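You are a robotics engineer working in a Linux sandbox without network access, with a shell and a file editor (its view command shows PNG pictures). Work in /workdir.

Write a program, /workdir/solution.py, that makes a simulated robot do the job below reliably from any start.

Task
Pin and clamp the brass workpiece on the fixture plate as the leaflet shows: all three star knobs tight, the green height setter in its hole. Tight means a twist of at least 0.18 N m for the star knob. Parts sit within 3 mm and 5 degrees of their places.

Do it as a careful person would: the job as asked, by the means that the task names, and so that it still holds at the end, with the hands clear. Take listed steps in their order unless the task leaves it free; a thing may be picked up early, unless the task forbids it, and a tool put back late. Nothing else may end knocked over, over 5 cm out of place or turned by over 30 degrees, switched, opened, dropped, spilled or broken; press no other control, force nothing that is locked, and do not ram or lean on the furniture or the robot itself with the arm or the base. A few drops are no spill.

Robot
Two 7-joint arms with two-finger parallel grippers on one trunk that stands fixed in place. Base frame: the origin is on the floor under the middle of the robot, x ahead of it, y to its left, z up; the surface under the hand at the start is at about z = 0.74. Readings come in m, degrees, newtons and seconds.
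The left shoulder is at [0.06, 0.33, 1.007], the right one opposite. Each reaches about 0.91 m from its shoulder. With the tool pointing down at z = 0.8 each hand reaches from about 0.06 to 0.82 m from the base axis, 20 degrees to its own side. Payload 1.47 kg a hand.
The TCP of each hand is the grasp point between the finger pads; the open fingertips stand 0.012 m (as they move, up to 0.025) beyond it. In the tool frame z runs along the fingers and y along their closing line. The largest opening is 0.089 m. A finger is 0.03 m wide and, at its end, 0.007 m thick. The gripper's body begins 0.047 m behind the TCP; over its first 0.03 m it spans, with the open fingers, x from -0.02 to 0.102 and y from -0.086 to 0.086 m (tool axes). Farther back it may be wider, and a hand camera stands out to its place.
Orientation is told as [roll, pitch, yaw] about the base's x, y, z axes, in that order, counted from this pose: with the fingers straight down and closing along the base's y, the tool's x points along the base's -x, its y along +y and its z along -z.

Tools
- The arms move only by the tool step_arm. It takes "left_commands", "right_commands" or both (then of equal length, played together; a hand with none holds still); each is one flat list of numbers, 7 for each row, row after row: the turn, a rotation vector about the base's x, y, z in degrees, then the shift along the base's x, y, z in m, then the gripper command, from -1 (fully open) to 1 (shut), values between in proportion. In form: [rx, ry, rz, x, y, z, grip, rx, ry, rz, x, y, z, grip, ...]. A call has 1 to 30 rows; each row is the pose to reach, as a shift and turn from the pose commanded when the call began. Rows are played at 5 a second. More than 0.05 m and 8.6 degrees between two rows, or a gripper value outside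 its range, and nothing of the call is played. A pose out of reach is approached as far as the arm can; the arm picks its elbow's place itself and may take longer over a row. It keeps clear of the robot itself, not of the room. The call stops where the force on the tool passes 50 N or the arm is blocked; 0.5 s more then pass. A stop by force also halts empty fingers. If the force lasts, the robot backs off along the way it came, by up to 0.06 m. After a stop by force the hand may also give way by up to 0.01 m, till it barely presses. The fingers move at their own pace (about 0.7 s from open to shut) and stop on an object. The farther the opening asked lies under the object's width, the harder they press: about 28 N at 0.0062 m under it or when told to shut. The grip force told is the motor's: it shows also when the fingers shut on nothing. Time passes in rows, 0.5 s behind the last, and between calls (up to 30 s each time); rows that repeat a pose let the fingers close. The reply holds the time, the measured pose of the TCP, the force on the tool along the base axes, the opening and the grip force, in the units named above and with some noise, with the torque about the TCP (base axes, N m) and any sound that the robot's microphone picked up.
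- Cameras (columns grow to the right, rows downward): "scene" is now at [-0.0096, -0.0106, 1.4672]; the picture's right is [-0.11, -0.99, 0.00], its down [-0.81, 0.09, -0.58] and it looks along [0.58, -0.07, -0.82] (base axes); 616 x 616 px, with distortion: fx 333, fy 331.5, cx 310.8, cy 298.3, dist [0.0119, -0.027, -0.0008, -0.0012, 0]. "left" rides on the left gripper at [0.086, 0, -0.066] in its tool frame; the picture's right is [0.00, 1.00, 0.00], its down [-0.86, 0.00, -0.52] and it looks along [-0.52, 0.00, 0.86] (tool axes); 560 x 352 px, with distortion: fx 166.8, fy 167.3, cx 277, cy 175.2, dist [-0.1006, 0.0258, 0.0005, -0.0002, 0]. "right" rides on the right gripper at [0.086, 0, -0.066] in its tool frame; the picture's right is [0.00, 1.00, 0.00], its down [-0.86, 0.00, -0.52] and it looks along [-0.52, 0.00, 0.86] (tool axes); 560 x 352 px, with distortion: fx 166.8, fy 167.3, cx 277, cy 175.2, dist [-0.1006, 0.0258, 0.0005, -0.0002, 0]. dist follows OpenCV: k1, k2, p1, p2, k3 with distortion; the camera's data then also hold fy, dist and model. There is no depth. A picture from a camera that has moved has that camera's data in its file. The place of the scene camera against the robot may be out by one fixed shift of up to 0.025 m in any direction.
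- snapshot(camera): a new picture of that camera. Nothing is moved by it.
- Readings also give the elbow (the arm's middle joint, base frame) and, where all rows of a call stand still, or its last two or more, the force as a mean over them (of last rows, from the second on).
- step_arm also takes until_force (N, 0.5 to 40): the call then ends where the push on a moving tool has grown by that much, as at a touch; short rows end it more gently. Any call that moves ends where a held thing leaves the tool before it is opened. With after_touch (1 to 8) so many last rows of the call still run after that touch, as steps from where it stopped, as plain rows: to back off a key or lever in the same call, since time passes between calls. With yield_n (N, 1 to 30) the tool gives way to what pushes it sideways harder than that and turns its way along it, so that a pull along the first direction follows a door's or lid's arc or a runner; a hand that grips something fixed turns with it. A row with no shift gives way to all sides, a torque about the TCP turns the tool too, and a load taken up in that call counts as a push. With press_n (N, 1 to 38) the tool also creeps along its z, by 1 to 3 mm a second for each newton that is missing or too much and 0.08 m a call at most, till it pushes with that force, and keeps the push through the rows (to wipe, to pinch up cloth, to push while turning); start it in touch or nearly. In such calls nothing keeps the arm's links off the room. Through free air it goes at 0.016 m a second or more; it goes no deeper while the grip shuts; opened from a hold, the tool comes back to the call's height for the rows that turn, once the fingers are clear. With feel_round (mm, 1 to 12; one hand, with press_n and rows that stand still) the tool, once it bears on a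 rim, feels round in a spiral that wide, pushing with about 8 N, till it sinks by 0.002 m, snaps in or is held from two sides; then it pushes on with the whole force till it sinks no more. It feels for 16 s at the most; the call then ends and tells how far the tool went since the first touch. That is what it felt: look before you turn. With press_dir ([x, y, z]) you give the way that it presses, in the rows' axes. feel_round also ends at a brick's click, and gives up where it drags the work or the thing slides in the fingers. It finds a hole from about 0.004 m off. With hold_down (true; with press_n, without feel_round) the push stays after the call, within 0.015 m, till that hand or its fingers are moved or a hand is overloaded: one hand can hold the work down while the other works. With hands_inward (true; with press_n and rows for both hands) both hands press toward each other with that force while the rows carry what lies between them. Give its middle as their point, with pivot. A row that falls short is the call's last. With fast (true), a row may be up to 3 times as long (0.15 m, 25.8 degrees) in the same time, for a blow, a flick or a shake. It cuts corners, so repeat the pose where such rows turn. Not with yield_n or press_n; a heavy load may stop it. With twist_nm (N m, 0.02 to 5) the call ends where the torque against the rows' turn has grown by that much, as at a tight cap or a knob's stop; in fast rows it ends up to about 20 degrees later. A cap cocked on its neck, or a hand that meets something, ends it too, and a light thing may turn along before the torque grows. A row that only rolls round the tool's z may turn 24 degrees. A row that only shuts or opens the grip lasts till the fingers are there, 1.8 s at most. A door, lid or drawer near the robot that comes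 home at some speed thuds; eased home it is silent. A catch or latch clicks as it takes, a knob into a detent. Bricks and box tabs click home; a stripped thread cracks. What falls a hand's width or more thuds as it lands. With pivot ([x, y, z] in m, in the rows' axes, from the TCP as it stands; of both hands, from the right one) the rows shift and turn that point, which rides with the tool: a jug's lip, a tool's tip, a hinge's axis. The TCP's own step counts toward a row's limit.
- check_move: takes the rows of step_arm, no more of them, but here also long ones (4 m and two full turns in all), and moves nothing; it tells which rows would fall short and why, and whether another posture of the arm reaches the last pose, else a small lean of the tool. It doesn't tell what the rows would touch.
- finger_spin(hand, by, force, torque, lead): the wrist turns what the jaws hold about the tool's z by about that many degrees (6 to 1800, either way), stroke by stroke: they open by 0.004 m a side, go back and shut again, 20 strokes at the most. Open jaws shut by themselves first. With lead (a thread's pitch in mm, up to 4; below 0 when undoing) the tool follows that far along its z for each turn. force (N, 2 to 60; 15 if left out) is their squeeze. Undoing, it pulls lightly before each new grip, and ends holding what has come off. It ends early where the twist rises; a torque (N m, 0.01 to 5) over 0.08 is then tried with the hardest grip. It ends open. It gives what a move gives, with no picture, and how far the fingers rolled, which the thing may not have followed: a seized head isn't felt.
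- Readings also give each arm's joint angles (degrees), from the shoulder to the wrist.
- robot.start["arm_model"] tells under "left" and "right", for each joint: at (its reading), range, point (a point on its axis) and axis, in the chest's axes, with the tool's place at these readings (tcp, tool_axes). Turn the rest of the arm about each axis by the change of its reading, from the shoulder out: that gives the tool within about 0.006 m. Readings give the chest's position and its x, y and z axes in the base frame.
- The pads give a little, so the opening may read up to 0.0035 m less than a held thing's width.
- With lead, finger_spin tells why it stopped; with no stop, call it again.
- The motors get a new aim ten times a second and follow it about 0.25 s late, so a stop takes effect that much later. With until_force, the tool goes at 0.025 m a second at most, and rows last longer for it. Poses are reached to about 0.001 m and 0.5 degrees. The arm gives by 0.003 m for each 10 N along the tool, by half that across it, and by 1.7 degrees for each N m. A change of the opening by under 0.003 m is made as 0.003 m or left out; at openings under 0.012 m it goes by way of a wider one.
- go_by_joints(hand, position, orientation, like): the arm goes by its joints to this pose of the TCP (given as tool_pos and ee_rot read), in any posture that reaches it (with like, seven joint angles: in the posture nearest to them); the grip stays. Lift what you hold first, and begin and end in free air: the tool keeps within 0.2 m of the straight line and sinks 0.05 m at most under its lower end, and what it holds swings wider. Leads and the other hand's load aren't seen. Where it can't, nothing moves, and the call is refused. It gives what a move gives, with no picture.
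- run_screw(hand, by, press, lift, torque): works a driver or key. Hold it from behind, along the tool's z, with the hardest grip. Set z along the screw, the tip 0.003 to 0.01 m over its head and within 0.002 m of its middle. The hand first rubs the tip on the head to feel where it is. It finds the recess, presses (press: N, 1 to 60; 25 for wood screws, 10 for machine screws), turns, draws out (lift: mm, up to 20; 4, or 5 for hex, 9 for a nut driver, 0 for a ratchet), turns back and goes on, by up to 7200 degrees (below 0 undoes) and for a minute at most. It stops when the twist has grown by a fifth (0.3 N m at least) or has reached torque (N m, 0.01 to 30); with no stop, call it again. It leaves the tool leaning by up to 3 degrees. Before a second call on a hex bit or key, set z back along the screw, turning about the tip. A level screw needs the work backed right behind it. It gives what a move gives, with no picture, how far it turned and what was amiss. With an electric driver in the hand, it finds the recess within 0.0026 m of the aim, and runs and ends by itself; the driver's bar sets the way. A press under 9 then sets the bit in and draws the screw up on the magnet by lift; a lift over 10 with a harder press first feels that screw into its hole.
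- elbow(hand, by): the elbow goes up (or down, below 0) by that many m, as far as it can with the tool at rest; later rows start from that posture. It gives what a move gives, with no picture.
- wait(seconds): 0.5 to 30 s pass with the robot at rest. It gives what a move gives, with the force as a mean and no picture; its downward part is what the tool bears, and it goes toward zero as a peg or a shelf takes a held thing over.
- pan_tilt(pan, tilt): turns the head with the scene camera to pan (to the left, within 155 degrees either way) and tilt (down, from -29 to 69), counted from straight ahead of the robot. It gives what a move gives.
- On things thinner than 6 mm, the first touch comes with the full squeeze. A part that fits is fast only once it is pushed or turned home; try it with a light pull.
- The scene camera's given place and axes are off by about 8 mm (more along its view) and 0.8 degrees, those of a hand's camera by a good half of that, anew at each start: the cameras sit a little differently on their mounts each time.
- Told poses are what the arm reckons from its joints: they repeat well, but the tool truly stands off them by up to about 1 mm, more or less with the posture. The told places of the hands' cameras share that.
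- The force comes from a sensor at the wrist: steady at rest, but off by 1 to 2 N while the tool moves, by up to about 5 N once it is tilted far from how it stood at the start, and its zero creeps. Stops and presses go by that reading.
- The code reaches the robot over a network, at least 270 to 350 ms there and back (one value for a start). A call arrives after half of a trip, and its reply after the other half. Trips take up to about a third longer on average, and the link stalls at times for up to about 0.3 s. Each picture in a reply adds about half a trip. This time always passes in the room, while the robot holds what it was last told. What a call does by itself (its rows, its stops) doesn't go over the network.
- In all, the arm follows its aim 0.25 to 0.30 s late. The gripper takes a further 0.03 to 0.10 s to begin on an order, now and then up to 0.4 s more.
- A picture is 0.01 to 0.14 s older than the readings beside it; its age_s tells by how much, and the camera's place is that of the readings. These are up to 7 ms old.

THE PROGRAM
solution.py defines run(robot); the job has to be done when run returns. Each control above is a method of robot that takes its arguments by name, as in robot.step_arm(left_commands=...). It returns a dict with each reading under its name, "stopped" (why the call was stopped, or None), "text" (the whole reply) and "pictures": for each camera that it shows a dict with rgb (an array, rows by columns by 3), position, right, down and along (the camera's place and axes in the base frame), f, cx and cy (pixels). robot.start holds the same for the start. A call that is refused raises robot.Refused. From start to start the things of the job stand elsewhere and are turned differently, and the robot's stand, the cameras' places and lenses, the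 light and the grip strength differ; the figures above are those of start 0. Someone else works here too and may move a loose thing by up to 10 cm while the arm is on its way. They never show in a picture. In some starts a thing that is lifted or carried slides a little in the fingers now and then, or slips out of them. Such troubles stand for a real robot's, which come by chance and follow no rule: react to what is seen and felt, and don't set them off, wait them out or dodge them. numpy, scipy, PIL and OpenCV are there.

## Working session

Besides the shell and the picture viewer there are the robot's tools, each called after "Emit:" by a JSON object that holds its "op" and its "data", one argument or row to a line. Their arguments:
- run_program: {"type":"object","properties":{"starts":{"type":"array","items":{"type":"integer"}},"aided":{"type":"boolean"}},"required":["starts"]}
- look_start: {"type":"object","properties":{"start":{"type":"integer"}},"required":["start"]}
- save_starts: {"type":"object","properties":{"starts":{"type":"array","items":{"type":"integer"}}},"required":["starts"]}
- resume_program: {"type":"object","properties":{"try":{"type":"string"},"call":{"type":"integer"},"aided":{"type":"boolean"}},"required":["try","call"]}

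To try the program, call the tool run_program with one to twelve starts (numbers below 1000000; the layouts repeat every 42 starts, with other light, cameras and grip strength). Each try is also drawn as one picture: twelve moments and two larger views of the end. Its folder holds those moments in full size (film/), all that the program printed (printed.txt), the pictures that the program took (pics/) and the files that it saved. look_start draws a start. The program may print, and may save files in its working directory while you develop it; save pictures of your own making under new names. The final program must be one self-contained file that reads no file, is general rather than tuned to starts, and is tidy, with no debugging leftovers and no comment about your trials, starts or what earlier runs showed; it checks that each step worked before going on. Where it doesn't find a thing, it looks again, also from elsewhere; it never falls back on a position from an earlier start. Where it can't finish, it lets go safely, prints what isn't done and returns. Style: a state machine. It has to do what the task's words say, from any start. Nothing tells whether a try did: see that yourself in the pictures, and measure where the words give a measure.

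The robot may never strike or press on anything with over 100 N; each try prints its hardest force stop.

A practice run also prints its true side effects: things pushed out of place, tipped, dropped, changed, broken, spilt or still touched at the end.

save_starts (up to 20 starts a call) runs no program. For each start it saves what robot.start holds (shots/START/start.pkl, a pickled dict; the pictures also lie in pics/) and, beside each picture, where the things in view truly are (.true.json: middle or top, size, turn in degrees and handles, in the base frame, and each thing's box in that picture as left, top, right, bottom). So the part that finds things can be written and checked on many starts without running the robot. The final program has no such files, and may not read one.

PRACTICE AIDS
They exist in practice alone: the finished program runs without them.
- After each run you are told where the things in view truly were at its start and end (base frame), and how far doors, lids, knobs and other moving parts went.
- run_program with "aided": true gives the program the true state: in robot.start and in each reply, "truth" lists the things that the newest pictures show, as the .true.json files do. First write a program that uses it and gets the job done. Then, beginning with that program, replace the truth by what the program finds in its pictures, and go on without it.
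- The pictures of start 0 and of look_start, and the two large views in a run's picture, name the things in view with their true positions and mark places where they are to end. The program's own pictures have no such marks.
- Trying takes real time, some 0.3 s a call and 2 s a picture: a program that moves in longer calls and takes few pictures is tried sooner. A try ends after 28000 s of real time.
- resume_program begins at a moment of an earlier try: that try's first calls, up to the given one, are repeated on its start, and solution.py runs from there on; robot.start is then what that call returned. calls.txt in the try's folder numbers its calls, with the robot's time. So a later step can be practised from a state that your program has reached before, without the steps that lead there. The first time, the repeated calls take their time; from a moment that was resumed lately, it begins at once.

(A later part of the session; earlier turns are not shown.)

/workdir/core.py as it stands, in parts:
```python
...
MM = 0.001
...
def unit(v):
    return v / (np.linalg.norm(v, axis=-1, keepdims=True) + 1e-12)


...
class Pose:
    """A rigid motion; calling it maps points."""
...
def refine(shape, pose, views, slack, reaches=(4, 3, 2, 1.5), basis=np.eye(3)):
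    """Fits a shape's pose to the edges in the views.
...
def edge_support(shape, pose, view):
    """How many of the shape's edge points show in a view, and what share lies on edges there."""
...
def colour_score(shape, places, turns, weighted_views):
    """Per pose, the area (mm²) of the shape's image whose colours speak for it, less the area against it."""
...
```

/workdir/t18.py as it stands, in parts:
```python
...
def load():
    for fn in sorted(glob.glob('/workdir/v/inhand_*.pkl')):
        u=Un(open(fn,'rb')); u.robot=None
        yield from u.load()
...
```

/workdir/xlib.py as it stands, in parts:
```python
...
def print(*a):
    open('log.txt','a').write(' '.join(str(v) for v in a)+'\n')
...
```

```bash
cd /workdir && cat t17.py t18.py replay.py lg.sh; ls v/inhand_*; cat sub.py
```

```text
"""collect all in-hand measurement scenes of some runs -> v/inhand.pkl"""
from replay import *
LOUD[0]=False
out=[]
for run in sys.argv[1:]:
    st=states(run)
    for i,(name,n) in enumerate(st[:-1]):
        if name in ('align','hand_over','put_down') and st[i-1][0]!='recover':
            try: job,_,r=restore(run,n)
            except Exception as e: continue
            if job.hand.part is None: continue
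            h=job.hand; ns=snaps(run,n,st[i+1][1]); c=record(run); groups=[]
            for k in ns:
                if c[k][1]['camera']==h.name: groups.append([k])
                elif groups: groups[-1].append(k)
            for j,g in enumerate(groups):
                V=views_at(job,run,g); f=job.finder(V,(h.part,))
                for v in V: v.__dict__.pop('smooth',None)
                out.append(dict(run=run,state=name,prev=st[i-1][0],n=g[0],j=j,shape=h.part.shape,f=f,tool=h.pose,held=h.as_gripped))
                f.ground=None; f.known=[]
    with open(f'/workdir/v/inhand_{run}.pkl','wb') as fh: Pk(fh).dump([{**d,'f':d['f'].views} for d in out])
    out=[]
from replay import *
import glob
def load():
    for fn in sorted(glob.glob('/workdir/v/inhand_*.pkl')):
        u=Un(open(fn,'rb')); u.robot=None
        yield from u.load()
if __name__=='__main__':
  rows={}; tiles=[]
  for d in load():
    S,v,t=d['shape'],d['f'][0],d['tool']; p=t@d['held']
    q=refine(S,p,[v],[.3,.7,1,.3,1,.5],(2.5,2,1.5,1.5),t.R); s=edge_support(S,q,v)
    dv=np.r_[(q(S.centre)-p(S.centre))@t.R/MM,turn_vector(q.R@p.R.T)@t.R]
    rows.setdefault((S.name,d['state'],d['prev']),[]).append((np.r_[dv,s],d))
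  for k,r in rows.items():
    a=np.array([x[0] for x in r]); med=np.median(a,0); print(k,len(a),med.round(2),a.std(0).round(2))
    for x,d in r:
        if d['j']==0 and (x[7]<med[7]-.13 or abs(x[2]-med[2])>1.5 or abs(x[4]-med[4])>2.5):
            print('    ',d['run'],d['n'],x.round(2)); S,v=d['shape'],d['f'][0]; p=d['tool']@d['held']
            pts,px,_=v.outline(S,p); c=v.project(p(S.centre)); rr=max(30,np.abs(px-c).max()*1.25); kk=150/rr
            im=cv2.warpAffine(v.rgb,np.array([[kk,0,150-kk*c[0]],[0,kk,150-kk*c[1]]]),(300,300),flags=cv2.INTER_CUBIC); im=(255*(im/255.)**0.7).astype(np.uint8)
            for a_ in px: cv2.circle(im,tuple(np.round((a_-c)*kk+150).astype(int).tolist()),1,(255,0,255),-1)
            cv2.putText(im,f"{d['run'][9:]} {d['n']} {d['state']}",(3,14),0,.5,(255,255,0)); tiles.append(im[...,::-1])
  tiles=tiles[:18]; tiles+=[tiles[0]*0]*(-len(tiles)%6); cv2.imwrite('/workdir/v/a.png',np.vstack([np.hstack(tiles[i:i+6]) for i in range(0,len(tiles),6)]))
"""from replay import *; job,state,robot = restore('010_start1', 56)"""
import os,sys,pickle
sys.path.insert(0,'/workdir')
from common import calls
exec(''.join(open(f'/workdir/src/{f}').read() for f in sorted(os.listdir('/workdir/src')) if f.endswith('.py'))+open('/workdir/dev_head.py').read())
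os.makedirs('/workdir/runs/tmp',exist_ok=True); os.chdir('/workdir/runs/tmp')
def log(*a): print(*a) if LOUD[0] and 'miss' not in str(a[0]) else None
LOUD=[True]
def checkpoint(*a): pass
_C={}
def record(run):
    if run not in _C: _C.clear(); _C[run]=[c for c in calls(run) if not isinstance(c[2],tuple)]
    return _C[run]
class Replay(Recorder):
    class Refused(Exception): pass
    def __init__(s,run,n):
        s.c=record(run); s.n=n; s.start=s.c[0][2]; s.off=int(sorted(os.listdir(f'/workdir/runs/{run}/ck'))[0][:4]) if s.c[1][0]!='go_by_joints' else 0
    def __getattr__(s,name):
        def call(**kw):
            s.n+=1
            while s.c[s.n-s.off][0]!=name or s.c[s.n-s.off][1].get('camera')!=kw.get('camera'): s.n+=1
            return s.c[s.n-s.off][2]
        return call
def restore(run,n):
    r=Replay(run,n); u=Un(open(f'/workdir/runs/{run}/ck/{n:04d}.pkl','rb')); u.robot=r; job,name=u.load()
    return job,getattr(job,name),r
def states(run): return [(l.split()[1],int(l.split()[3])) for l in open(f'/workdir/runs/{run}/log.txt') if l.startswith('STATE')]
def views_at(job,run,ns):
    """views for the snapshot calls with these numbers"""
    c=record(run); off=job.link.robot.off; out=[]
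    for n in ns:
        job.link.reading=next(r for _,_,r in c[n-off::-1] if 'left_tool_pos' in r); job.link.robot.n=n-1
        out.append(next(h for h in job.hands if h.name==c[n-off][1]['camera']).view())
    return out
def snaps(run,a,b):
    c=record(run); off=Replay(run,0).off
    return [n for n in range(a,min(b,len(c)+off-1)+1) if c[n-off][0]=='snapshot']
#!/bin/bash
# lg.sh RUN [pattern]
grep -v -e ' miss' -e '^offer' -e '   thing' -e '\] elbow' runs/$1/log.txt | sed -e "s/stopped in row.*row's line, as far along as the tool got/TOUCH/" -e 's/  */ /g' | cut -c1-260 | grep -E "${2:-.}"
v/inhand_015_start100.pkl
v/inhand_015_start103.pkl
v/inhand_015_start104.pkl
v/inhand_015_start108.pkl
v/inhand_015_start86.pkl
v/inhand_015_start87.pkl
v/inhand_015_start88.pkl
v/inhand_015_start90.pkl
v/inhand_015_start91.pkl
v/inhand_015_start93.pkl
v/inhand_015_start97.pkl
v/inhand_015_start99.pkl
def sub(f,a,b):
    f='/workdir/src/'+{'a':'a_geometry.py','b':'b_shapes.py','c':'c_vision.py','F':'c_work_finder.py','d':'d_motion.py','e':'e_planning.py','f':'f_job.py'}[f]
    s=open(f).read(); assert s.count(a)==1,(f,a,s.count(a)); open(f,'w').write(s.replace(a,b))
def between(f,a,b,new):
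    f='/workdir/src/'+{'a':'a_geometry.py','b':'b_shapes.py','c':'c_vision.py','F':'c_work_finder.py','d':'d_motion.py','e':'e_planning.py','f':'f_job.py'}[f]
    s=open(f).read(); assert s.count(a)==1,(f,a,s.count(a)); i=s.index(a); j=s.index(b,i+1) if b else len(s); open(f,'w').write(s[:i]+new+s[j:])
```

```bash
cd /workdir && grep -h "twist\|spin" runs/015_start86/log.txt runs/015_start93/log.txt | cut -c1-260 | head -60
```

```text
   [430 t=863.9] finger_spin {'hand': 'right', 'by': 1080, 'force': 15, 'lead': np.float64(1.5), 'torque': 0.25} ['fingers rolled: 1080.0', 'strokes: 7']
   spin [-0.9503 -1.2927 -2.1802] [ 0.01  0.   -0.01] 0.042 [ 41.4  31.  -22.  101.3  15.   50.  163.6]
   [434 t=906.6] finger_spin {'hand': 'right', 'by': 1080, 'force': 15, 'lead': np.float64(1.5), 'torque': 0.25} ['fingers rolled: 372.0', 'strokes: 5', 'stopped: the twist at the wrist rose to the torque asked for']
   spin [-1.3503 -1.4927 -0.3993] [0.02 0.05 0.  ] 0.042 [ 18.3  29.7   4.8 100.9  -3.1  49.6  23.8]
   twist 10 [ 0.05 -0.12  0.4 ] 0.0284
   [510 t=1109.0] finger_spin {'hand': 'right', 'by': 1080, 'force': 15, 'lead': np.float64(1.5), 'torque': 0.25} ['fingers rolled: 1080.0', 'strokes: 7']
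   spin [-1.093  -1.1212 -3.4265] [ 0.02 -0.01 -0.02] 0.0476 [ 35.3  27.9  -4.7 103.8   3.9  48.5  73.2]
   [513 t=1150.6] finger_spin {'hand': 'right', 'by': 1080, 'force': 15, 'lead': np.float64(1.5), 'torque': 0.25} ['fingers rolled: 376.0', 'strokes: 5', 'stopped: the twist at the wrist rose to the torque asked for']
   spin [-0.893  -1.7212  0.3007] [ 0.   -0.01 -0.01] 0.0476 [ 20.7  28.3  12.  103.8  -7.3  48.6  -8. ]
   twist 2 [0.04 0.   0.41] 0.03
   [580 t=1333.5] finger_spin {'hand': 'right', 'by': 1080, 'force': 15, 'lead': np.float64(1.5), 'torque': 0.25} ['fingers rolled: 1080.0', 'strokes: 7']
   spin [-0.5076 -1.6212 -2.6683] [ 0.   -0.01 -0.01] 0.042 [ 32.5  18.6 -16.9 118.7   8.9  44.2 101.1]
   [583 t=1366.2] finger_spin {'hand': 'right', 'by': 1080, 'force': 15, 'lead': np.float64(1.5), 'torque': 0.25} ['fingers rolled: 339.0', 'strokes: 4', 'stopped: the twist at the wrist rose to the torque asked for']
   spin [-0.8076 -1.5212 -0.9993] [ 0.01 -0.03 -0.01] 0.042 [ 54.5  23.  -39.9 118.6  21.1  45.6 122.1]
   twist 14 [ 0.01 -0.04  0.39] 0.0284
   twist 6 [0.1  0.01 0.36] 0.0284
   twist 2 [ 0.05 -0.05  0.47] 0.0304
   [462 t=919.1] finger_spin {'hand': 'left', 'by': 1080, 'force': 15, 'lead': np.float64(1.5), 'torque': 0.25} ['fingers rolled: 1040.0', 'strokes: 7']
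   spin [ 0.1905 -0.6612 -4.1563] [0.07 0.11 0.01] 0.0425 [  -2.5   43.2   41.    90.   -32.6   59.6 -166.5]
   [466 t=962.6] finger_spin {'hand': 'left', 'by': 1080, 'force': 15, 'lead': np.float64(1.5), 'torque': 0.25} ['fingers rolled: 412.0', 'strokes: 5', 'stopped: the twist at the wrist rose to the torque asked for']
   spin [-0.1095 -0.4612 -2.3191] [-0.02  0.18  0.02] 0.0425 [ 20.3  35.3  10.3  92.6  -8.1  52.5 -10.5]
   twist 8 [-0.04 -0.06  0.37] 0.0283
   [533 t=1147.5] finger_spin {'hand': 'left', 'by': 1080, 'force': 15, 'lead': np.float64(1.5), 'torque': 0.25} ['fingers rolled: 1080.0', 'strokes: 7']
   spin [-0.3088 -0.3607 -4.8605] [0.01 0.14 0.01] 0.048 [  4.5  23.   20.7 113.4 -10.8  45.7 -44.2]
   [536 t=1188.8] finger_spin {'hand': 'left', 'by': 1080, 'force': 15, 'lead': np.float64(1.5), 'torque': 0.25} ['fingers rolled: 396.0', 'strokes: 5', 'stopped: the twist at the wrist rose to the torque asked for']
   spin [-0.3088  0.1393 -1.8524] [0.   0.18 0.01] 0.0485 [  7.7  22.4  17.2 113.8  -9.   44.9 -30.7]
   twist 18 [0.08 0.02 0.35] 0.0283
   [611 t=1390.3] finger_spin {'hand': 'right', 'by': 1080, 'force': 15, 'lead': np.float64(1.5), 'torque': 0.25} ['fingers rolled: 1080.0', 'strokes: 7']
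   spin [-1.0812 -0.0824 -3.6422] [-0.08 -0.02  0.01] 0.0425 [ 39.1  27.6  -8.6 104.9   5.5  47.3 132.5]
   [614 t=1431.9] finger_spin {'hand': 'right', 'by': 1080, 'force': 15, 'lead': np.float64(1.5), 'torque': 0.25} ['fingers rolled: 376.0', 'strokes: 5', 'stopped: the twist at the wrist rose to the torque asked for']
   spin [-1.0812 -0.4824 -1.1799] [-0.05 -0.03  0.01] 0.0425 [ 20.9  28.2  11.9 104.3  -7.7  48.1  -4. ]
   twist 10 [0.03 0.03 0.35] 0.0283
   twist 6 [ 0.03 -0.02  0.38] 0.0283
   twist 2 [0.01 0.   0.39] 0.0283
```

```bash
cd /workdir && cat > t19.py <<'EOF'
"""score maps over slides for all in-hand scenes -> v/slidemaps.pkl"""
from t18 import *
out=[]
g=np.arange(-6,6.1,1.0)
for d in load():
    S,V,t=d['shape'],d['f'],d['tool']; p=t@d['held']
    p0=refine(S,p,V[:1],[.01,.7,.01,.3,.01,.5],(2.5,2,1.5),t.R)
    E=np.zeros((len(V),len(g),len(g))); C=E.copy()
    places=np.array([p0.p+(x*t.R[:,0]+z*t.R[:,2])*MM for x in g for z in g])
    for k,v in enumerate(V):
        C[k]=(colour_score(S,places,np.tile(p0.R,(len(places),1,1)),[(v,1)])*(MM/S.step)**2).reshape(len(g),-1)
        E[k]=np.array([c*(s-.35) for q in places for c,s in [edge_support(S,Pose(q,p0.R),v)]]).reshape(len(g),-1)
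    sight=[unit((v.camera.p-p(S.centre))@t.R) for v in V]
    out.append(dict(run=d['run'],n=d['n'],j=d['j'],state=d['state'],prev=d['prev'],shape=S.name,E=E,C=C,sight=sight))
pickle.dump(out,open('/workdir/v/slidemaps.pkl','wb'))
EOF
time python3 t19.py; cat > t20.py <<'EOF'
import pickle,numpy as np
np.set_printoptions(suppress=True,precision=1,linewidth=200)
D=pickle.load(open('/workdir/v/slidemaps.pkl','rb')); g=np.arange(-6,6.1,1.0)
def best(M):
    i,j=np.unravel_index(M.argmax(),M.shape); return '(%2d,%2d) %5.1f'%(g[i],g[j],M.max()-M[5:8,5:8].max())
print(len(D))
for d in D:
    T=d['E']+.6*d['C']; J=T.sum(0)
    if J.max()-J[5:8,5:8].max()>1.5:
        print(d['run'][9:].rjust(3),d['n'],d['j'],d['state'][:4],d['shape'][-6:].rjust(6),'| own E',best(d['E'][0]),'C',best(.6*d['C'][0]),'| w',(best(d['E'][1])+' C '+best(.6*d['C'][1])) if len(T)>1 else '-','| all',best(J),'%.0f'%J.max(),d['sight'][-1])
EOF
python3 t20.py
```

```text
321
100 111 2 alig el pin | own E (-1,-1)   0.0 C (-5, 4)   2.0 | w ( 3, 0)   1.2 C ( 5,-1)   3.7 | all (-2, 0)   4.5 20 [-1.  -0.2  0.1]
103 69 1 alig el pin | own E ( 3, 5)   3.0 C ( 1,-4)   0.1 | w ( 1, 6)   2.1 C (-3, 1)   0.5 | all ( 1, 2)   3.9 7 [-0.5 -0.8 -0.4]
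103 132 0 alig  board | own E ( 2, 0)  33.5 C ( 6, 2)   6.9 | w ( 4, 0)  20.7 C (-4, 6)   3.8 | all ( 2, 0)  35.4 198 [ 0.6  0.7 -0.3]
103 135 1 alig  board | own E ( 2, 1)  29.3 C ( 4, 1)  27.9 | w ( 3, 0)  12.1 C ( 0, 1)   0.0 | all ( 2, 1)  49.0 207 [ 0.6  0.7 -0.4]
103 194 0 alig l post | own E (-2, 1)   0.0 C (-6, 5)   8.1 | w (-4, 1)   5.0 C (-4,-6)   1.9 | all (-3, 1)   6.2 42 [-0.4  0.8 -0.3]
103 260 0 alig l post | own E (-3, 0)   4.6 C (-6, 3)   7.9 | w (-3,-1)   6.1 C (-3,-1)   0.3 | all (-2,-1)  11.1 58 [-0.7 -0.6 -0.3]
103 263 1 alig l post | own E ( 4,-5)   1.4 C (-6, 3)   4.9 | w (-2,-6)   5.9 C ( 5,-6)   2.1 | all (-2,-1)   4.7 34 [-0.7 -0.6 -0.3]
104 95 1 alig el pin | own E ( 3,-3)   0.1 C (-3, 4)   2.2 | w (-3, 6)   4.1 C ( 2,-2)   2.4 | all ( 2,-2)   3.0 2 [ 0.3 -0.9 -0.3]
108 152 0 alig kpiece | own E ( 5, 0)  12.2 C ( 2, 6)  28.6 | w ( 2, 5)  45.5 C ( 4, 6)  14.6 | all ( 0, 3)  93.2 225 [-0.8  0.4 -0.5]
108 155 1 alig kpiece | own E ( 0, 3)  13.8 C ( 0, 6)  34.0 | w ( 1, 4)  54.6 C ( 0, 5)  23.8 | all ( 0, 4) 102.4 234 [-0.7  0.4 -0.5]
108 247 1 alig l post | own E (-3, 2)   2.0 C (-6, 4)   6.0 | w ( 0, 0)   0.0 C ( 3,-4)   5.1 | all (-3, 2)   1.7 17 [-0.2 -0.9 -0.2]
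 86 138 0 alig  board | own E ( 2, 1)  22.0 C (-5, 4)  12.5 | w ( 3, 0)  14.2 C ( 1, 2)   2.0 | all ( 2, 0)  31.0 184 [ 0.7  0.6 -0.3]
 86 141 1 alig  board | own E ( 3, 0)  43.2 C ( 6, 6)  25.1 | w ( 4, 0)  10.4 C ( 2, 1)   5.4 | all ( 2, 1)  56.8 190 [ 0.7  0.6 -0.4]
 86 201 0 alig l post | own E ( 2,-4)   2.8 C (-6, 1)  10.9 | w ( 3, 2)   1.6 C ( 6, 3)   3.4 | all (-3, 0)   9.3 45 [-0.9 -0.1 -0.4]
 86 204 1 alig l post | own E (-3, 0)   8.2 C (-6, 3)   9.6 | w ( 3, 2)   0.6 C ( 6, 2)   2.6 | all (-3, 0)  14.9 45 [-0.9 -0.1 -0.4]
 86 207 2 alig l post | own E ( 6,-6)   2.1 C (-6, 1)   8.2 | w ( 4, 3)   2.0 C ( 5, 2)   4.0 | all (-3, 0)   8.9 38 [-0.9 -0.1 -0.4]
 86 240 3 alig l post | own E (-2, 1)   0.3 C (-5, 3)   4.6 | w (-6,-5)   2.4 C ( 4, 3)   1.1 | all (-2, 1)   2.1 33 [ 0.2 -1.  -0.2]
 86 275 0 alig l post | own E ( 4,-2)   3.9 C (-5, 3)   3.5 | w ( 3,-1)   3.2 C (-2,-6)   4.8 | all ( 3,-1)  11.9 39 [-0.4 -0.7 -0.5]
 86 278 1 alig l post | own E ( 3,-1)   1.4 C (-4, 2)   4.8 | w ( 2, 4)   9.9 C (-1,-6)   3.3 | all ( 3,-1)  11.0 26 [-0.4 -0.7 -0.6]
 86 302 0 alig  clamp | own E ( 1, 0)   0.0 C (-6, 6)   6.0 | w ( 1, 0)   0.0 C ( 3, 0)   0.9 | all ( 2, 0)   3.6 112 [ 0.3 -0.9 -0.2]
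 86 305 1 alig  clamp | own E ( 2, 0)   1.7 C (-5, 5)   3.1 | w ( 1, 0)   0.0 C ( 2, 0)   0.6 | all ( 2, 0)   4.0 102 [ 0.3 -0.9 -0.2]
 86 330 0 alig  clamp | own E (-3, 0)  11.0 C (-4, 4)   7.8 | w (-2, 0)   0.2 C ( 6, 1)   1.0 | all (-3, 0)  24.5 65 [-1.  -0.1 -0.2]
 86 333 1 alig  clamp | own E (-2,-1)   4.1 C (-4,-1)   9.7 | w ( 2, 1)   2.1 C ( 6, 2)   2.2 | all (-3, 0)  18.9 56 [-1.  -0.1 -0.2]
 86 391 0 alig r knob | own E ( 0,-1)   0.0 C (-5, 6)  13.3 | w ( 1,-1)   0.0 C (-3, 1)   3.9 | all (-2, 0)   1.9 77 [ 1.   0.1 -0.2]
 86 397 2 alig r knob | own E (-2, 0)   2.2 C (-5, 5)  11.2 | w ( 1,-1)   0.0 C (-5, 1)   4.8 | all (-2, 0)   6.4 89 [ 0.9  0.1 -0.3]
 86 400 3 alig r knob | own E (-1, 0)   0.0 C (-2, 6)   7.6 | w (-2, 0)   1.1 C (-6, 0)   5.3 | all (-2, 0)   5.8 91 [ 1.   0.1 -0.3]
 86 455 0 hand r knob | own E ( 2,-3)   0.7 C (-6, 6)   4.4 | w ( 6,-1)   4.7 C ( 6,-3)   2.7 | all (-1, 4)   6.1 -44 [-0.9 -0.   0.5]
 86 472 1 alig r knob | own E ( 0, 1)   0.0 C (-6, 3)  11.4 | w ( 1,-1)   0.0 C ( 2,-5)   5.6 | all ( 0,-2)   5.5 35 [ 0.2 -1.  -0.1]
 86 475 2 alig r knob | own E (-2, 0)   0.9 C (-6, 5)   8.6 | w ( 1,-2)   0.7 C ( 1,-6)   5.9 | all ( 1,-2)   8.9 55 [ 0.2 -1.  -0.1]
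 86 478 3 alig r knob | own E ( 5, 4)   2.0 C (-6, 3)  10.6 | w ( 2,-1)   1.6 C ( 3,-6)  11.7 | all ( 2,-6)   2.9 45 [ 0.2 -1.  -0.1]
 86 538 0 hand r knob | own E ( 4,-3)   1.2 C ( 5,-4)   1.6 | w ( 1,-2)   3.8 C ( 2, 0)   1.9 | all ( 1,-2)   2.4 65 [-0.9 -0.3 -0.4]
 87 66 0 alig el pin | own E ( 1, 1)   0.0 C (-5, 0)   5.2 | w ( 0, 2)   4.1 C (-1, 3)   4.0 | all (-1, 3)   5.7 13 [ 0.6  0.8 -0.1]
 87 69 1 alig el pin | own E (-1, 3)   0.7 C (-6,-1)   4.5 | w ( 0, 2)   0.0 C ( 1,-2)   1.6 | all ( 0, 2)   4.7 24 [ 0.6  0.8 -0.1]
 87 120 0 alig  board | own E ( 2, 0)  26.1 C (-1, 1)   0.0 | w ( 4,-1)  14.1 C (-4, 0)   3.9 | all ( 2, 0)  38.5 202 [ 0.7  0.6 -0.3]
 87 123 1 alig  board | own E ( 2, 0)  27.2 C ( 5, 6)  32.0 | w ( 4,-1)  16.2 C (-5, 1)  10.8 | all ( 3,-1)  34.1 140 [ 0.7  0.6 -0.4]
 87 151 1 alig kpiece | own E ( 2, 0)   4.8 C (-6, 6)  24.3 | w ( 3, 0)   7.3 C (-2, 5)   8.9 | all ( 2, 0)   2.7 239 [ 0.7  0.6 -0.4]
 87 172 0 alig l post | own E (-2, 1)   0.6 C (-3, 2)   4.2 | w ( 0,-1)   0.0 C (-6,-6)   6.2 | all (-2, 1)   3.4 37 [ 0.8  0.5 -0.3]
 87 181 3 alig l post | own E ( 0, 0)   0.0 C (-6, 5)   3.9 | w ( 1, 6)   3.7 C (-6,-6)   4.9 | all (-3, 2)   2.0 26 [ 0.8  0.5 -0.3]
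 87 267 0 alig  clamp | own E (-3, 0)  27.6 C (-6, 1)   5.8 | w (-4,-1)  13.0 C (-4, 0)   3.8 | all (-3, 0)  40.4 54 [ 0.2 -1.  -0.2]
 87 270 1 alig  clamp | own E (-3, 0)  21.2 C (-4, 3)   4.0 | w (-1, 0)   0.0 C (-2,-1)   0.4 | all (-2,-1)  23.6 61 [ 0.2 -1.  -0.2]
 87 320 0 alig  clamp | own E (-4, 1)   5.2 C (-5, 3)   5.3 | w ( 1, 1)   0.0 C ( 5, 3)   2.0 | all (-2, 0)  16.2 60 [-0.9  0.  -0.3]
 87 323 1 alig  clamp | own E (-3, 0)   6.3 C (-5, 5)   2.4 | w ( 2, 2)   1.0 C ( 5, 0)   2.3 | all (-3, 0)  22.6 47 [-0.9  0.  -0.4]
 87 358 0 alig r knob | own E (-2, 1)   3.4 C (-6, 6)   9.2 | w (-1, 1)   0.0 C (-2,-1)   4.2 | all (-2, 1)  10.8 63 [ 0.3  0.9 -0.1]
 87 364 2 alig r knob | own E (-3, 2)   2.2 C (-5, 2)  12.5 | w (-1, 1)   0.0 C (-1,-3)   4.3 | all (-2, 0)   2.2 45 [ 0.3  0.9 -0.1]
 87 485 0 alig r knob | own E ( 2,-2)   0.7 C (-6, 0)  14.0 | w (-3, 0)  11.8 C (-2,-1)   5.4 | all (-3, 0)  22.6 45 [ 0.5  0.9 -0. ]
 87 488 1 alig r knob | own E ( 0, 0)   0.0 C (-6, 1)  16.6 | w (-4,-1)   9.0 C (-1,-6)   7.4 | all (-4, 0)  21.7 34 [ 0.5  0.9 -0.1]
 87 501 1 alig r knob | own E ( 0, 3)   5.5 C (-6, 3)  11.0 | w (-5,-1)   9.2 C (-2,-1)   2.9 | all (-2,-1)   3.6 64 [-0.9  0.2 -0.4]
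 87 504 2 alig r knob | own E ( 5,-6)   4.9 C (-6, 3)   9.5 | w (-3,-1)   7.9 C ( 3, 1)   0.9 | all (-2,-1)   3.8 60 [-0.9  0.2 -0.4]
 88 157 0 alig el pin | own E ( 1, 0)   0.0 C (-6, 0)   4.6 | w (-5, 6)   4.8 C ( 1,-5)   0.2 | all (-2, 2)   1.9 10 [ 0.5  0.9 -0.1]
 88 160 1 alig el pin | own E ( 1, 0)   0.0 C (-6,-1)   2.9 | w (-3, 2)   3.4 C ( 1, 2)   0.7 | all (-2, 2)   4.5 27 [ 0.5  0.9 -0.1]
 88 255 0 alig kpiece | own E ( 3, 0)  34.2 C (-2, 6)  17.5 | w ( 2, 1)   6.8 C ( 0, 1)   0.0 | all ( 2, 1)  33.8 204 [ 0.8  0.5 -0.4]
 88 258 1 alig kpiece | own E ( 3, 0)  38.6 C (-2, 6)  23.8 | w ( 4, 0)  12.6 C ( 4, 2)   2.2 | all ( 3, 0)  19.1 187 [ 0.8  0.5 -0.4]
 88 284 0 alig l post | own E ( 3, 0)  14.9 C (-4, 5)   5.4 | w ( 5, 0)   5.1 C (-1, 3)   1.7 | all ( 3, 0)  14.1 11 [ 1.   0.2 -0.2]
 88 287 1 alig l post | own E ( 2, 1)  11.8 C (-5, 5)   7.3 | w ( 5,-1)   4.0 C (-5,-4)   6.7 | all ( 2, 1)  12.0 14 [ 1.   0.2 -0.2]
 88 290 2 alig l post | own E ( 4,-1)  11.8 C (-6, 6)   4.7 | w ( 5,-1)   2.4 C (-6,-2)   7.1 | all ( 4,-1)  17.2 20 [ 0.9  0.2 -0.2]
 88 293 3 alig l post | own E ( 4,-1)   9.0 C (-6, 6)   4.9 | w ( 3,-1)   0.7 C (-6, 2)   4.1 | all ( 3, 0)  11.5 20 [ 1.   0.2 -0.2]
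 91 296 0 alig  clamp | own E ( 3,-1)   0.8 C ( 0, 3)   3.1 | w ( 3, 0)   2.0 C ( 4,-1)   1.5 | all ( 2, 0)  10.3 35 [ 0.9  0.4 -0.2]
 91 299 1 alig  clamp | own E ( 2, 0)   2.9 C ( 2, 3)   2.6 | w ( 3,-1)   1.1 C (-6,-5)   1.3 | all ( 3,-1)  12.8 32 [ 0.9  0.4 -0.2]
 93 435 0 alig r knob | own E ( 5, 0)  28.4 C (-6, 5)   7.8 | w ( 3, 3)  24.9 C ( 5,-5)  24.2 | all ( 3, 3)  56.7 29 [ 0.5 -0.9 -0.1]
 93 438 1 alig r knob | own E ( 3, 2)  30.5 C (-2, 4)   6.9 | w ( 3, 3)  26.8 C ( 6,-4)  25.7 | all ( 3, 2)  54.6 40 [ 0.5 -0.9 -0.2]
 93 489 0 hand r knob | own E ( 2, 0)   0.4 C (-4,-2)   2.9 | w ( 4,-1)   2.3 C ( 1,-5)   3.3 | all ( 2, 0)   2.7 -40 [-0.7 -0.1  0.7]
 93 500 0 alig r knob | own E (-1,-6)   5.2 C (-6,-4)  22.2 | w (-2,-4)  32.5 C (-1,-4)   4.9 | all (-2,-4)  52.9 85 [-0.5  0.8 -0.1]
 93 503 1 alig r knob | own E ( 1,-3)   1.7 C (-6,-4)  27.3 | w (-2,-4)  23.6 C (-1,-5)   7.3 | all (-2,-4)  38.6 59 [-0.5  0.8 -0.2]
 93 506 2 alig r knob | own E (-1,-5)   3.4 C (-6,-4)  22.8 | w (-3,-4)  20.9 C (-1,-6)   9.8 | all (-3,-4)  42.7 66 [-0.5  0.8 -0.1]
 93 509 3 alig r knob | own E ( 3,-4)   2.0 C (-6,-5)  18.6 | w (-3,-4)  21.2 C (-2,-6)  10.8 | all (-2,-4)  39.2 65 [-0.5  0.8 -0.1]
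 93 652 0 alig setter | own E (-1, 1)   0.0 C (-6, 6)   7.1 | w (-3, 5)   2.6 C (-6,-1)   8.1 | all (-3, 3)  12.7 49 [ 0.7 -0.7 -0.3]
 97 190 1 alig l post | own E ( 1, 2)   1.0 C (-6, 5)   3.3 | w ( 2, 5)   4.1 C (-6,-6)   1.4 | all ( 0, 2)   1.5 22 [ 0.5 -0.8 -0.3]
 99 362 0 alig r knob | own E (-1,-3)  11.5 C (-6, 6)  10.6 | w (-2,-1)  14.7 C ( 0,-2)   1.2 | all (-3,-1)  22.0 36 [ 0.4 -0.9 -0.1]
 99 412 0 hand r knob | own E ( 2,-4)   1.8 C (-5, 5)   3.0 | w (-2, 2)   0.3 C ( 6, 6)   9.3 | all (-2, 2)   2.2 -56 [-0.9 -0.3  0.2]
 99 427 1 alig r knob | own E (-3, 3)   1.6 C (-6, 6)  18.7 | w (-2, 2)   1.6 C (-5,-6)  14.6 | all (-2, 2)  10.9 86 [ 0.6  0.6 -0.5]
 99 433 3 alig r knob | own E (-1, 1)   0.0 C (-6, 6)  11.3 | w (-1, 1)   0.0 C (-4,-6)  13.3 | all (-2, 2)   5.4 86 [ 0.6  0.6 -0.5]
 99 483 0 put_ r knob | own E (-1, 1)   0.0 C (-6, 6)  12.2 | w - | all (-2, 2)   5.4 153 [ 0.7  0.  -0.7]
 99 587 0 alig setter | own E (-2, 1)   1.6 C (-6, 4)   8.1 | w ( 1, 1)   0.0 C (-6,-6)   0.8 | all (-2, 1)   2.6 66 [ 0.6  0.7 -0.3]
real	1m19.824s
user	1m19.312s
sys	0m0.468s
```

```bash
cd /workdir && cat > t20.py <<'EOF'
import pickle,numpy as np
np.set_printoptions(suppress=True,precision=1,linewidth=200)
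D=pickle.load(open('/workdir/v/slidemaps.pkl','rb')); g=np.arange(-6,6.1,1.0)
R=np.hypot(*np.meshgrid(g,g))
def best(M):
    N=M-np.maximum(R-3.5,0)**2*1.0
    i,j=np.unravel_index(N.argmax(),M.shape); return '(%2d,%2d) %5.1f'%(g[i],g[j],N.max()-M[5:8,5:8].max()),N.max()-M[5:8,5:8].max()
for d in D:
    E=d['E'].sum(0); W=E+.6*d['C'][1:].sum(0); A=W+.6*d['C'][0]; B=E+.25*d['C'].sum(0)
    if max(best(M)[1] for M in (E,W,B))>2 and 'kpiece' not in d['shape'] and 'board' not in d['shape']:
        print(d['run'][9:].rjust(3),d['n'],d['j'],d['state'][:4],d['shape'][-6:].rjust(6),'E',best(E)[0],'W',best(W)[0],'B',best(B)[0],'%.0f'%E.max())
EOF
python3 t20.py
```

```text
100 108 1 alig el pin E ( 4, 1)   0.4 W ( 4, 1)   3.2 B (-1,-1)   0.0 14
100 111 2 alig el pin E (-2, 0)   4.1 W (-2, 0)   4.5 B (-2, 0)   4.2 23
103 69 1 alig el pin E ( 1, 2)   4.5 W ( 1, 2)   5.1 B ( 1, 2)   4.2 17
103 194 0 alig l post E (-2, 1)   2.8 W (-2, 1)   0.0 B (-3, 1)   3.9 30
103 260 0 alig l post E (-2,-1)  10.3 W (-2,-1)  10.3 B (-2,-1)  10.6 31
103 263 1 alig l post E (-2,-1)   4.5 W (-2,-1)   2.9 B (-2,-1)   4.6 22
104 95 1 alig el pin E ( 3,-3)   0.8 W ( 2,-2)   3.0 B ( 2,-2)   1.5 7
 86 201 0 alig l post E (-2, 0)   2.5 W ( 2, 2)   2.7 B (-3, 0)   4.6 23
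 86 204 1 alig l post E (-3, 0)  10.0 W (-3, 0)  11.0 B (-3, 0)  13.5 35
 86 207 2 alig l post E (-3, 0)   6.1 W (-3, 0)   3.1 B (-3, 0)   7.9 25
 86 275 0 alig l post E ( 3,-1)  10.6 W ( 3,-1)  13.8 B ( 3,-1)  11.1 24
 86 278 1 alig l post E ( 3,-1)   8.4 W ( 3,-1)  10.6 B ( 3,-1)   9.5 19
 86 305 1 alig  clamp E ( 2, 0)   1.1 W ( 2, 0)   1.7 B ( 2, 0)   2.3 60
 86 330 0 alig  clamp E (-3, 0)  20.4 W (-3, 0)  21.1 B (-3, 0)  22.1 59
 86 333 1 alig  clamp E (-3, 0)  17.3 W (-3, 0)  15.5 B (-3, 0)  17.9 58
 86 397 2 alig r knob E (-2, 0)   0.4 W (-2, 0)   3.3 B (-2, 0)   2.9 72
 86 455 0 hand r knob E (-1, 4)   6.5 W (-1, 4)   5.5 B (-1, 4)   6.2 -3
 86 469 0 alig r knob E ( 0,-1)   0.0 W ( 1,-2)   2.4 B ( 0,-1)   0.0 10
 86 472 1 alig r knob E ( 1, 0)   0.0 W ( 2,-1)   4.1 B ( 2,-1)   0.8 4
 86 475 2 alig r knob E ( 1,-2)   4.4 W ( 1,-2)   9.8 B ( 1,-2)   6.3 17
 86 478 3 alig r knob E ( 0,-2)   0.8 W ( 1,-2)   2.4 B ( 1,-2)   0.0 16
 86 538 0 hand r knob E ( 1,-2)   3.9 W ( 1,-2)   1.0 B ( 1,-2)   3.3 28
 87 66 0 alig el pin E ( 0, 2)   3.6 W (-1, 3)   5.7 B ( 0, 2)   3.5 18
 87 69 1 alig el pin E ( 0, 2)   4.9 W ( 0, 2)   6.0 B ( 0, 2)   4.8 18
 87 267 0 alig  clamp E (-3, 0)  31.3 W (-3, 0)  34.8 B (-3, 0)  35.1 46
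 87 270 1 alig  clamp E (-2,-1)  23.0 W (-2,-1)  23.4 B (-2,-1)  23.3 55
 87 320 0 alig  clamp E (-2, 0)  16.6 W (-2, 0)  17.0 B (-2, 0)  16.4 57
 87 323 1 alig  clamp E (-3, 0)  21.3 W (-3, 0)  20.0 B (-3, 0)  21.8 57
 87 358 0 alig r knob E (-2, 1)   9.0 W (-2, 1)   9.7 B (-2, 1)   9.8 59
 87 485 0 alig r knob E (-3, 2)   2.3 W (-3, 0)   6.7 B (-3, 0)  10.2 23
 87 488 1 alig r knob E (-2, 1)   3.3 W (-4, 0)   5.0 B (-4, 0)   9.2 18
 87 498 0 alig r knob E ( 1, 2)   5.1 W ( 1, 2)   4.8 B ( 1, 2)   4.1 31
 87 501 1 alig r knob E ( 2, 1)   1.9 W (-2,-1)   4.1 B (-2, 0)   2.0 11
 87 504 2 alig r knob E (-3,-1)   0.2 W (-2,-1)   0.7 B (-2,-1)   2.8 10
 87 507 3 alig r knob E ( 2, 1)   4.3 W ( 2, 1)   2.5 B (-1, 0)   0.0 7
 88 157 0 alig el pin E (-2, 2)   2.4 W (-2, 2)   2.6 B (-2, 2)   2.6 13
 88 160 1 alig el pin E (-2, 2)   3.3 W (-2, 2)   4.5 B (-2, 2)   3.8 19
 88 284 0 alig l post E ( 3, 0)  15.6 W ( 3, 0)  17.1 B ( 3, 0)  14.9 32
 88 287 1 alig l post E ( 4,-1)  14.8 W ( 4,-1)  14.7 B ( 4,-1)  13.3 38
 88 290 2 alig l post E ( 4,-1)  16.2 W ( 4,-1)  20.5 B ( 4,-1)  16.5 37
 88 293 3 alig l post E ( 4,-1)  11.7 W ( 4,-1)  14.2 B ( 4,-1)  11.1 33
 91 296 0 alig  clamp E ( 2, 0)   8.3 W ( 2, 0)  10.1 B ( 2, 0)   9.1 40
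 91 299 1 alig  clamp E ( 3,-1)  10.4 W ( 2, 0)  10.0 B ( 3,-1)  12.4 43
 93 435 0 alig r knob E ( 3, 3)  52.2 W ( 4, 1)  50.6 B ( 3, 3)  53.8 51
 93 438 1 alig r knob E ( 3, 2)  54.0 W ( 3, 2)  68.6 B ( 3, 2)  54.9 49
 93 489 0 hand r knob E ( 2, 0)   1.7 W ( 2, 0)   3.2 B ( 2, 0)   2.1 -3
 93 500 0 alig r knob E (-2,-4)  33.0 W (-2,-4)  39.8 B (-2,-4)  40.9 49
 93 503 1 alig r knob E (-2,-4)  14.1 W (-2,-4)  20.8 B (-2,-4)  23.9 31
 93 506 2 alig r knob E (-2,-4)  25.2 W (-2,-4)  33.0 B (-2,-4)  32.0 37
 93 509 3 alig r knob E (-2,-4)  21.2 W (-2,-4)  30.9 B (-2,-4)  28.3 34
 93 562 0 hand r knob E ( 0, 0)   0.0 W ( 1,-3)   6.3 B ( 0, 0)   0.0 28
 93 577 1 alig r knob E ( 2, 0)   5.6 W ( 2, 0)   6.9 B ( 2, 0)   4.7 16
 93 652 0 alig setter E (-3, 3)   3.1 W (-3, 3)   5.9 B (-3, 3)   7.0 41
 97 190 1 alig l post E ( 0, 2)   2.4 W ( 0, 2)   1.2 B ( 0, 2)   2.0 15
 99 362 0 alig r knob E (-3,-1)  22.2 W (-3,-1)  19.7 B (-3,-1)  22.2 33
 99 427 1 alig r knob E (-2, 2)   2.5 W (-2, 2)   5.2 B (-2, 2)   6.0 46
 99 433 3 alig r knob E (-1, 1)   0.0 W (-2, 2)   3.9 B (-2, 2)   2.0 51
```

```bash
cd /workdir && for r in 93 99 87; do echo == $r; ./lg.sh 015_start$r 'PLAN|fit .*knob|TROUBLE|STATE (align|hand_over)|step' | awk '/PLAN far knob/{p=1} p' | grep -v "step 0.0\|step 0 " | cut -c1-170| head -48; done
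```

```text
== 93
PLAN far knob far knob 1.2 left [ 0.4088 -0.0917 0.7547] handover
 fit 45 fetch star knob [ 0.31 -0.4 -0.03] [-0.15 -0.1 0.2 ] merit [0.58 0.72] [0.72]
STATE hand_over 768.5 417 93
 fit 46 measure star knob [-0.89 0.58 -0.7 ] [-0.11 1.48 0.97] merit [-0.06 0.55] [0.63, 0.55]
STATE align 800.0 430 94
 fit 47 measure star knob [4.03 0.6 2.8 ] [0.1 3.68 0.12] merit [-0.03 0.61] [0.65, 0.56]
 fit 48 measure star knob [ 0.15 -0.11 -0.19] [-0.22 0.02 0.01] merit [-0.01 0.6 ] [0.61, 0.6]
 fit 49 seated star knob [-0.25 -0.3 -0.9 ] [-0.47 -0.14 0.61] merit [0.05 0.64] [0.69, 0.6]
PLAN left knob left knob 1.5 right [ 0.5948 -0.0731 0.7604] handover
 fit 50 fetch star knob [ 0.27 -0.04 0. ] [0.07 0.01 0.37] merit [0.41 0.53] [0.54]
STATE hand_over 993.5 483 99
 fit 51 measure star knob [2.84 0.24 0.38] [0.11 1.62 0.53] merit [-0.13 0.3 ] [0.52, 0.3]
STATE align 1026.4 496 101
 fit 52 measure star knob [-2.08 0.74 -3.79] [-0.46 -0.42 0.03] merit [0.24 0.43] [0.4, 0.82]
 fit 53 measure star knob [ 0.65 -0.2 -1.28] [-0.19 6.42 0.03] merit [0.22 0.39] [0.37, 0.7]
 fit 54 measure star knob [-0.9 0.05 0.17] [-0.25 -1.61 0.25] merit [0.29 0.41] [0.39, 0.73]
 fit 55 measure star knob [-1.13 0.15 -0.05] [-0.42 0.21 0.15] merit [0.28 0.39] [0.36, 0.72]
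 step 0.7 [-0.1 -0.3 1.8] [-2.2 1.1 4.2]
 fit 56 seated star knob [ 0.65 -0.52 -0.32] [-2.12 -1.35 -0.13] merit [0.05 0.41] [0.26, 0.64]
PLAN right knob right knob 3.3 right [ 0.6555 -0.0336 0.7571] handover
 fit 57 fetch star knob [-0.36 -0.42 -0.02] [-0.06 -0.32 0.13] merit [0.67 0.73] [0.73]
STATE hand_over 1227.9 557 108
 fit 58 measure star knob [ 0.38 0.83 -1.92] [-0.28 3.66 0.28] merit [0.29 0.46] [0.55, 0.36]
STATE align 1256.2 569 109
 fit 59 measure star knob [ 1.1 1.07 -0.01] [-0.33 1.01 0.07] merit [0.12 0.44] [0.37, 0.68]
 fit 60 measure star knob [-0.49 -0.27 0.48] [ 0.65 -5.94 0.19] merit [0.16 0.41] [0.39, 0.63]
 fit 61 measure star knob [ 1.38 -0.53 -0.29] [0.02 3.34 0.03] merit [0.06 0.45] [0.36, 0.75]
 fit 62 measure star knob [ 2.99 -0.32 -2.97] [0.76 5.27 0.04] merit [0.19 0.32] [0.32, 0.55]
 step 0.7 [-1.1 -0.4 2.5] [-3.4 3.9 6.8]
 fit 63 seated star knob [ 0.17 -0.23 -0.84] [ 0.6 -0.29 0.48] merit [-0.07 0.65] [0.59, 0.73]
PLAN height setter height setter 0.7 right [ 0.4076 -0.0031 0.7554] 
STATE align 1496.3 648 117
 step 0.7 [-0.4 -0.4 5.5] [-0.5 -0.1 0.7]
== 99
PLAN far knob far knob 2.6 right [ 0.628 -0.4385 0.7522] handover
 fit 46 fetch star knob [-0.39 -0.64 -0.02] [ 0.06 0.19 -0.79] merit [0.73 0.67] [0.68]
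STATE hand_over 668.3 347 80
 fit 47 measure star knob [-0.01 -0.17 0.73] [-0.27 -0.81 -0.19] merit [0.1 0.39] [0.38, 0.39]
STATE align 692.6 357 82
 fit 48 measure star knob [-1.86 -0.74 -0.76] [-0.02 -0.65 0.31] merit [0.09 0.4 ] [0.4, 0.82]
 fit 49 measure star knob [-0.21 0.16 0.71] [ 0.1 -0.39 0.32] merit [0.09 0.43] [0.44, 0.77]
 fit 50 seated star knob [ 0.11 0.33 -0.64] [ 1. 0.38 -2.03] merit [-0.03 0.62] [0.54, 0.71]
PLAN left knob left knob 1.5 right [ 0.7395 -0.1954 0.7525] handover
 fit 51 fetch star knob [-0.26 -0.5 0.02] [-0. 0.15 1.61] merit [0.66 0.62] [0.62]
STATE hand_over 887.8 409 86
 fit 52 measure star knob [-0.53 0.27 0.25] [-0.11 4.93 0.18] merit [-0.31 0.43] [0.59, 0.43]
STATE align 917.2 419 88
 fit 53 measure star knob [-1.67 -0.03 2.87] [ 0.69 2.53 -0.48] merit [0.29 0.65] [0.65, 0.69]
 fit 54 measure star knob [ 0.73 -0.33 -0.87] [ 0.03 0.12 -0.12] merit [0.24 0.65] [0.64, 0.71]
 fit 55 measure star knob [-0.2 0.06 0.25] [ 0.29 0.62 -0.23] merit [0.31 0.65] [0.65, 0.63]
 fit 56 measure star knob [ 0.17 -0.1 -0.27] [ 0.18 0.04 -0.24] merit [0.23 0.65] [0.65, 0.69]
 fit 57 seated star knob [ 0.02 -0.47 -0.75] [ 0.05 -0.4 0.09] merit [-0.03 0.6 ] [0.59, 0.64]
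PLAN right knob None 7.5 right [ 0.6955 -0.0694 0.7566] 
 fit 58 fetch star knob [ 0.32 -0.09 -0.05] [-0.08 0.07 -0.47] merit [0.66 0.56] [0.57]
 fit 59 measure star knob [-1.89 -0.14 1.63] [ 0.47 -1.05 -0.63] merit [0.53 0.76] [0.77]
 [485 t=1142.3] step_arm {'until_force': 2} ["TOUCH"]
PLAN right knob right knob 1.1 left [ 0.483 -0.001 0.7536] handover
 fit 60 fetch star knob [-2.24 0.76 -0.05] [0.04 0.03 2.34] merit [0.59 0.62] [0.62]
STATE hand_over 1166.3 497 107
 fit 61 measure star knob [ 0.12 0.42 -0.79] [ 0.15 1.39 -0.1 ] merit [-0.06 0.57] [0.56, 0.58]
STATE align 1201.4 511 108
 fit 62 measure star knob [ 0.27 0.03 -1.23] [ 0.89 0.67 -0.26] merit [0.12 0.61] [0.67, 0.49]
 fit 63 measure star knob [ 0.39 0.11 -1.23] [ 1.16 0.62 -0.14] merit [0.13 0.66] [0.69, 0.58]
 fit 64 measure star knob [ 0.49 0.01 -1.38] [ 1.05 0.63 -0.15] merit [0.13 0.65] [0.69, 0.58]
 fit 65 measure star knob [-0.48 0.12 -1.07] [ 1.15 0.81 -0.19] merit [0.13 0.64] [0.69, 0.55]
 fit 66 seated star knob [-0.23 0.09 -1.12] [ 0.66 -0.17 -0.48] merit [0.09 0.62] [0.63, 0.62]
PLAN height setter height setter 0.8 right [0.4997 0.1098 0.7538] 
STATE align 1425.2 584 115
== 87
PLAN far knob far knob 8.6 right [ 0.6218 -0.4643 0.7534] handover
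 fit 46 fetch star knob [ 0.29 -0.11 -0. ] [ 0.06 0.03 -0.33] merit [0.62 0.66] [0.66]
STATE hand_over 643.9 343 72
 fit 47 measure star knob [-1.96 0.93 1. ] [-0.06 1.12 0.32] merit [-0.09 0.43] [0.63, 0.44]
STATE align 674.8 354 73
 fit 48 measure star knob [-1.75 0.58 0.7 ] [-0.08 0.44 -0.12] merit [0.01 0.66] [0.6, 0.82]
 fit 49 measure star knob [-1.71 0.49 1.1 ] [-0.44 1.8 -0.4 ] merit [0.02 0.62] [0.58, 0.74]
 fit 50 measure star knob [ 0.08 0.17 -0.08] [-0.09 -0.38 -0.3 ] merit [-0. 0.65] [0.6, 0.78]
 fit 51 seated star knob [-0.49 -0.39 -0.7 ] [-0.16 0.12 -1.45] merit [-0.03 0.61] [0.54, 0.69]
PLAN left knob left knob 1.6 right [ 0.4832 -0.4314 0.7531] handover
 fit 52 fetch star knob [ 0.21 0.17 -0.01] [-0.38 -0.37 -0.6 ] merit [0.67 0.7 ] [0.71]
STATE hand_over 870.2 407 78
 fit 53 measure star knob [-0.46 -0.55 0.34] [1.18 0.35 0.43] merit [0.17 0.55] [0.67, 0.44]
STATE align 895.5 417 79
 fit 54 measure star knob [ 0.42 -0.62 0.12] [0.03 1.67 0.07] merit [0.04 0.67] [0.53, 0.81]
 fit 55 measure star knob [-0.16 -0.52 0.29] [0.24 0.03 0.19] merit [0.04 0.69] [0.59, 0.78]
 fit 56 measure star knob [-0.76 -0.43 0.38] [ 0.22 -1.12 0.21] merit [0.02 0.67] [0.59, 0.75]
 fit 57 measure star knob [-0.62 -0.51 0.27] [ 0.36 -1.55 0.22] merit [-0.01 0.69] [0.58, 0.8]
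 fit 58 seated star knob [ 0.2 0.44 -1.02] [-0.35 0.4 0.65] merit [-0.05 0.64] [0.62, 0.67]
PLAN right knob right knob 11.7 right [ 0.7576 -0.456 0.753 ] handover
 fit 59 fetch star knob [ 0.35 0.03 -0.01] [-0.01 -0.01 -1.8 ] merit [0.66 0.46] [0.46]
STATE hand_over 1088.8 470 85
 fit 60 measure star knob [-1.69 0.55 2.45] [ 0.01 7.58 -0.44] merit [-0.04 0.3 ] [0.39, 0.3]
STATE align 1118.1 481 86
 fit 61 measure star knob [-2.62 1.02 -0.03] [-0.12 2.97 -0.03] merit [0.09 0.43] [0.32, 0.73]
 fit 62 measure star knob [-0.8 0.06 -0.37] [ 0.14 1.65 -0.13] merit [0.1 0.44] [0.37, 0.66]
 [490 t=1138.5] step_arm {'until_force': 5} ['left hand out of reach, approached as far as the arm can: row 2 (row 2: the arm is stretched; short by 0.004 m and 1.0 degre
TROUBLE the left hand stopped: out of reach
STATE align 1148.7 494 89
TROUBLE the star knob cannot be set down as it is held
STATE align 1148.7 494 89
TROUBLE the star knob cannot be set down as it is held
STATE align 1148.7 494 89
 fit 63 measure star knob [ 0.91 -1.56 -0.52] [0.87 1.44 0.26] merit [0.11 0.44] [0.39, 0.52]
 fit 64 measure star knob [ 0.71 -1.39 0.31] [0.92 0.69 0.05] merit [0.17 0.42] [0.37, 0.48]
 fit 65 measure star knob [-1.43 -1.57 -0.55] [0.69 1.24 0.05] merit [0.17 0.46] [0.41, 0.54]
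 fit 66 measure star knob [-0.39 -0.22 0.16] [-0.16 1.89 0.03] merit [0.17 0.42] [0.37, 0.48]
 fit 67 seated star knob [ 0.9 -0.49 0.23] [-2.2 0.71 0.36] merit [-0.53 0.28] [0.22, 0.34]
TROUBLE the star knob does not sit as it should
```

```bash
cd /workdir && cat fits.py; python3 fits.py 015_start93 46-47 015_start93 51-52 015_start87 60-61 015_start99 52-53
```

```text
"""fits.py RUN 1-6 9 [RUN2 ...] -> v/a.png"""
import sys,glob,cv2,numpy as np
t=[]
for a in sys.argv[1:]:
    if not a.replace('-','').isdigit(): d=a; continue
    for n in range(int(a.split('-')[0]),int(a.split('-')[-1])+1):
        im=cv2.imread(glob.glob(f'/workdir/runs/{d}/fit_{n:03d}.*')[0]); t+=[im[:,i:i+300] for i in range(0,im.shape[1],300)]
n=min(6,len(t)); t+=[t[0]*0]*(-len(t)%n)
cv2.imwrite('/workdir/v/a.png',np.vstack([np.hstack(t[i:i+n]) for i in range(0,len(t),n)]))
```

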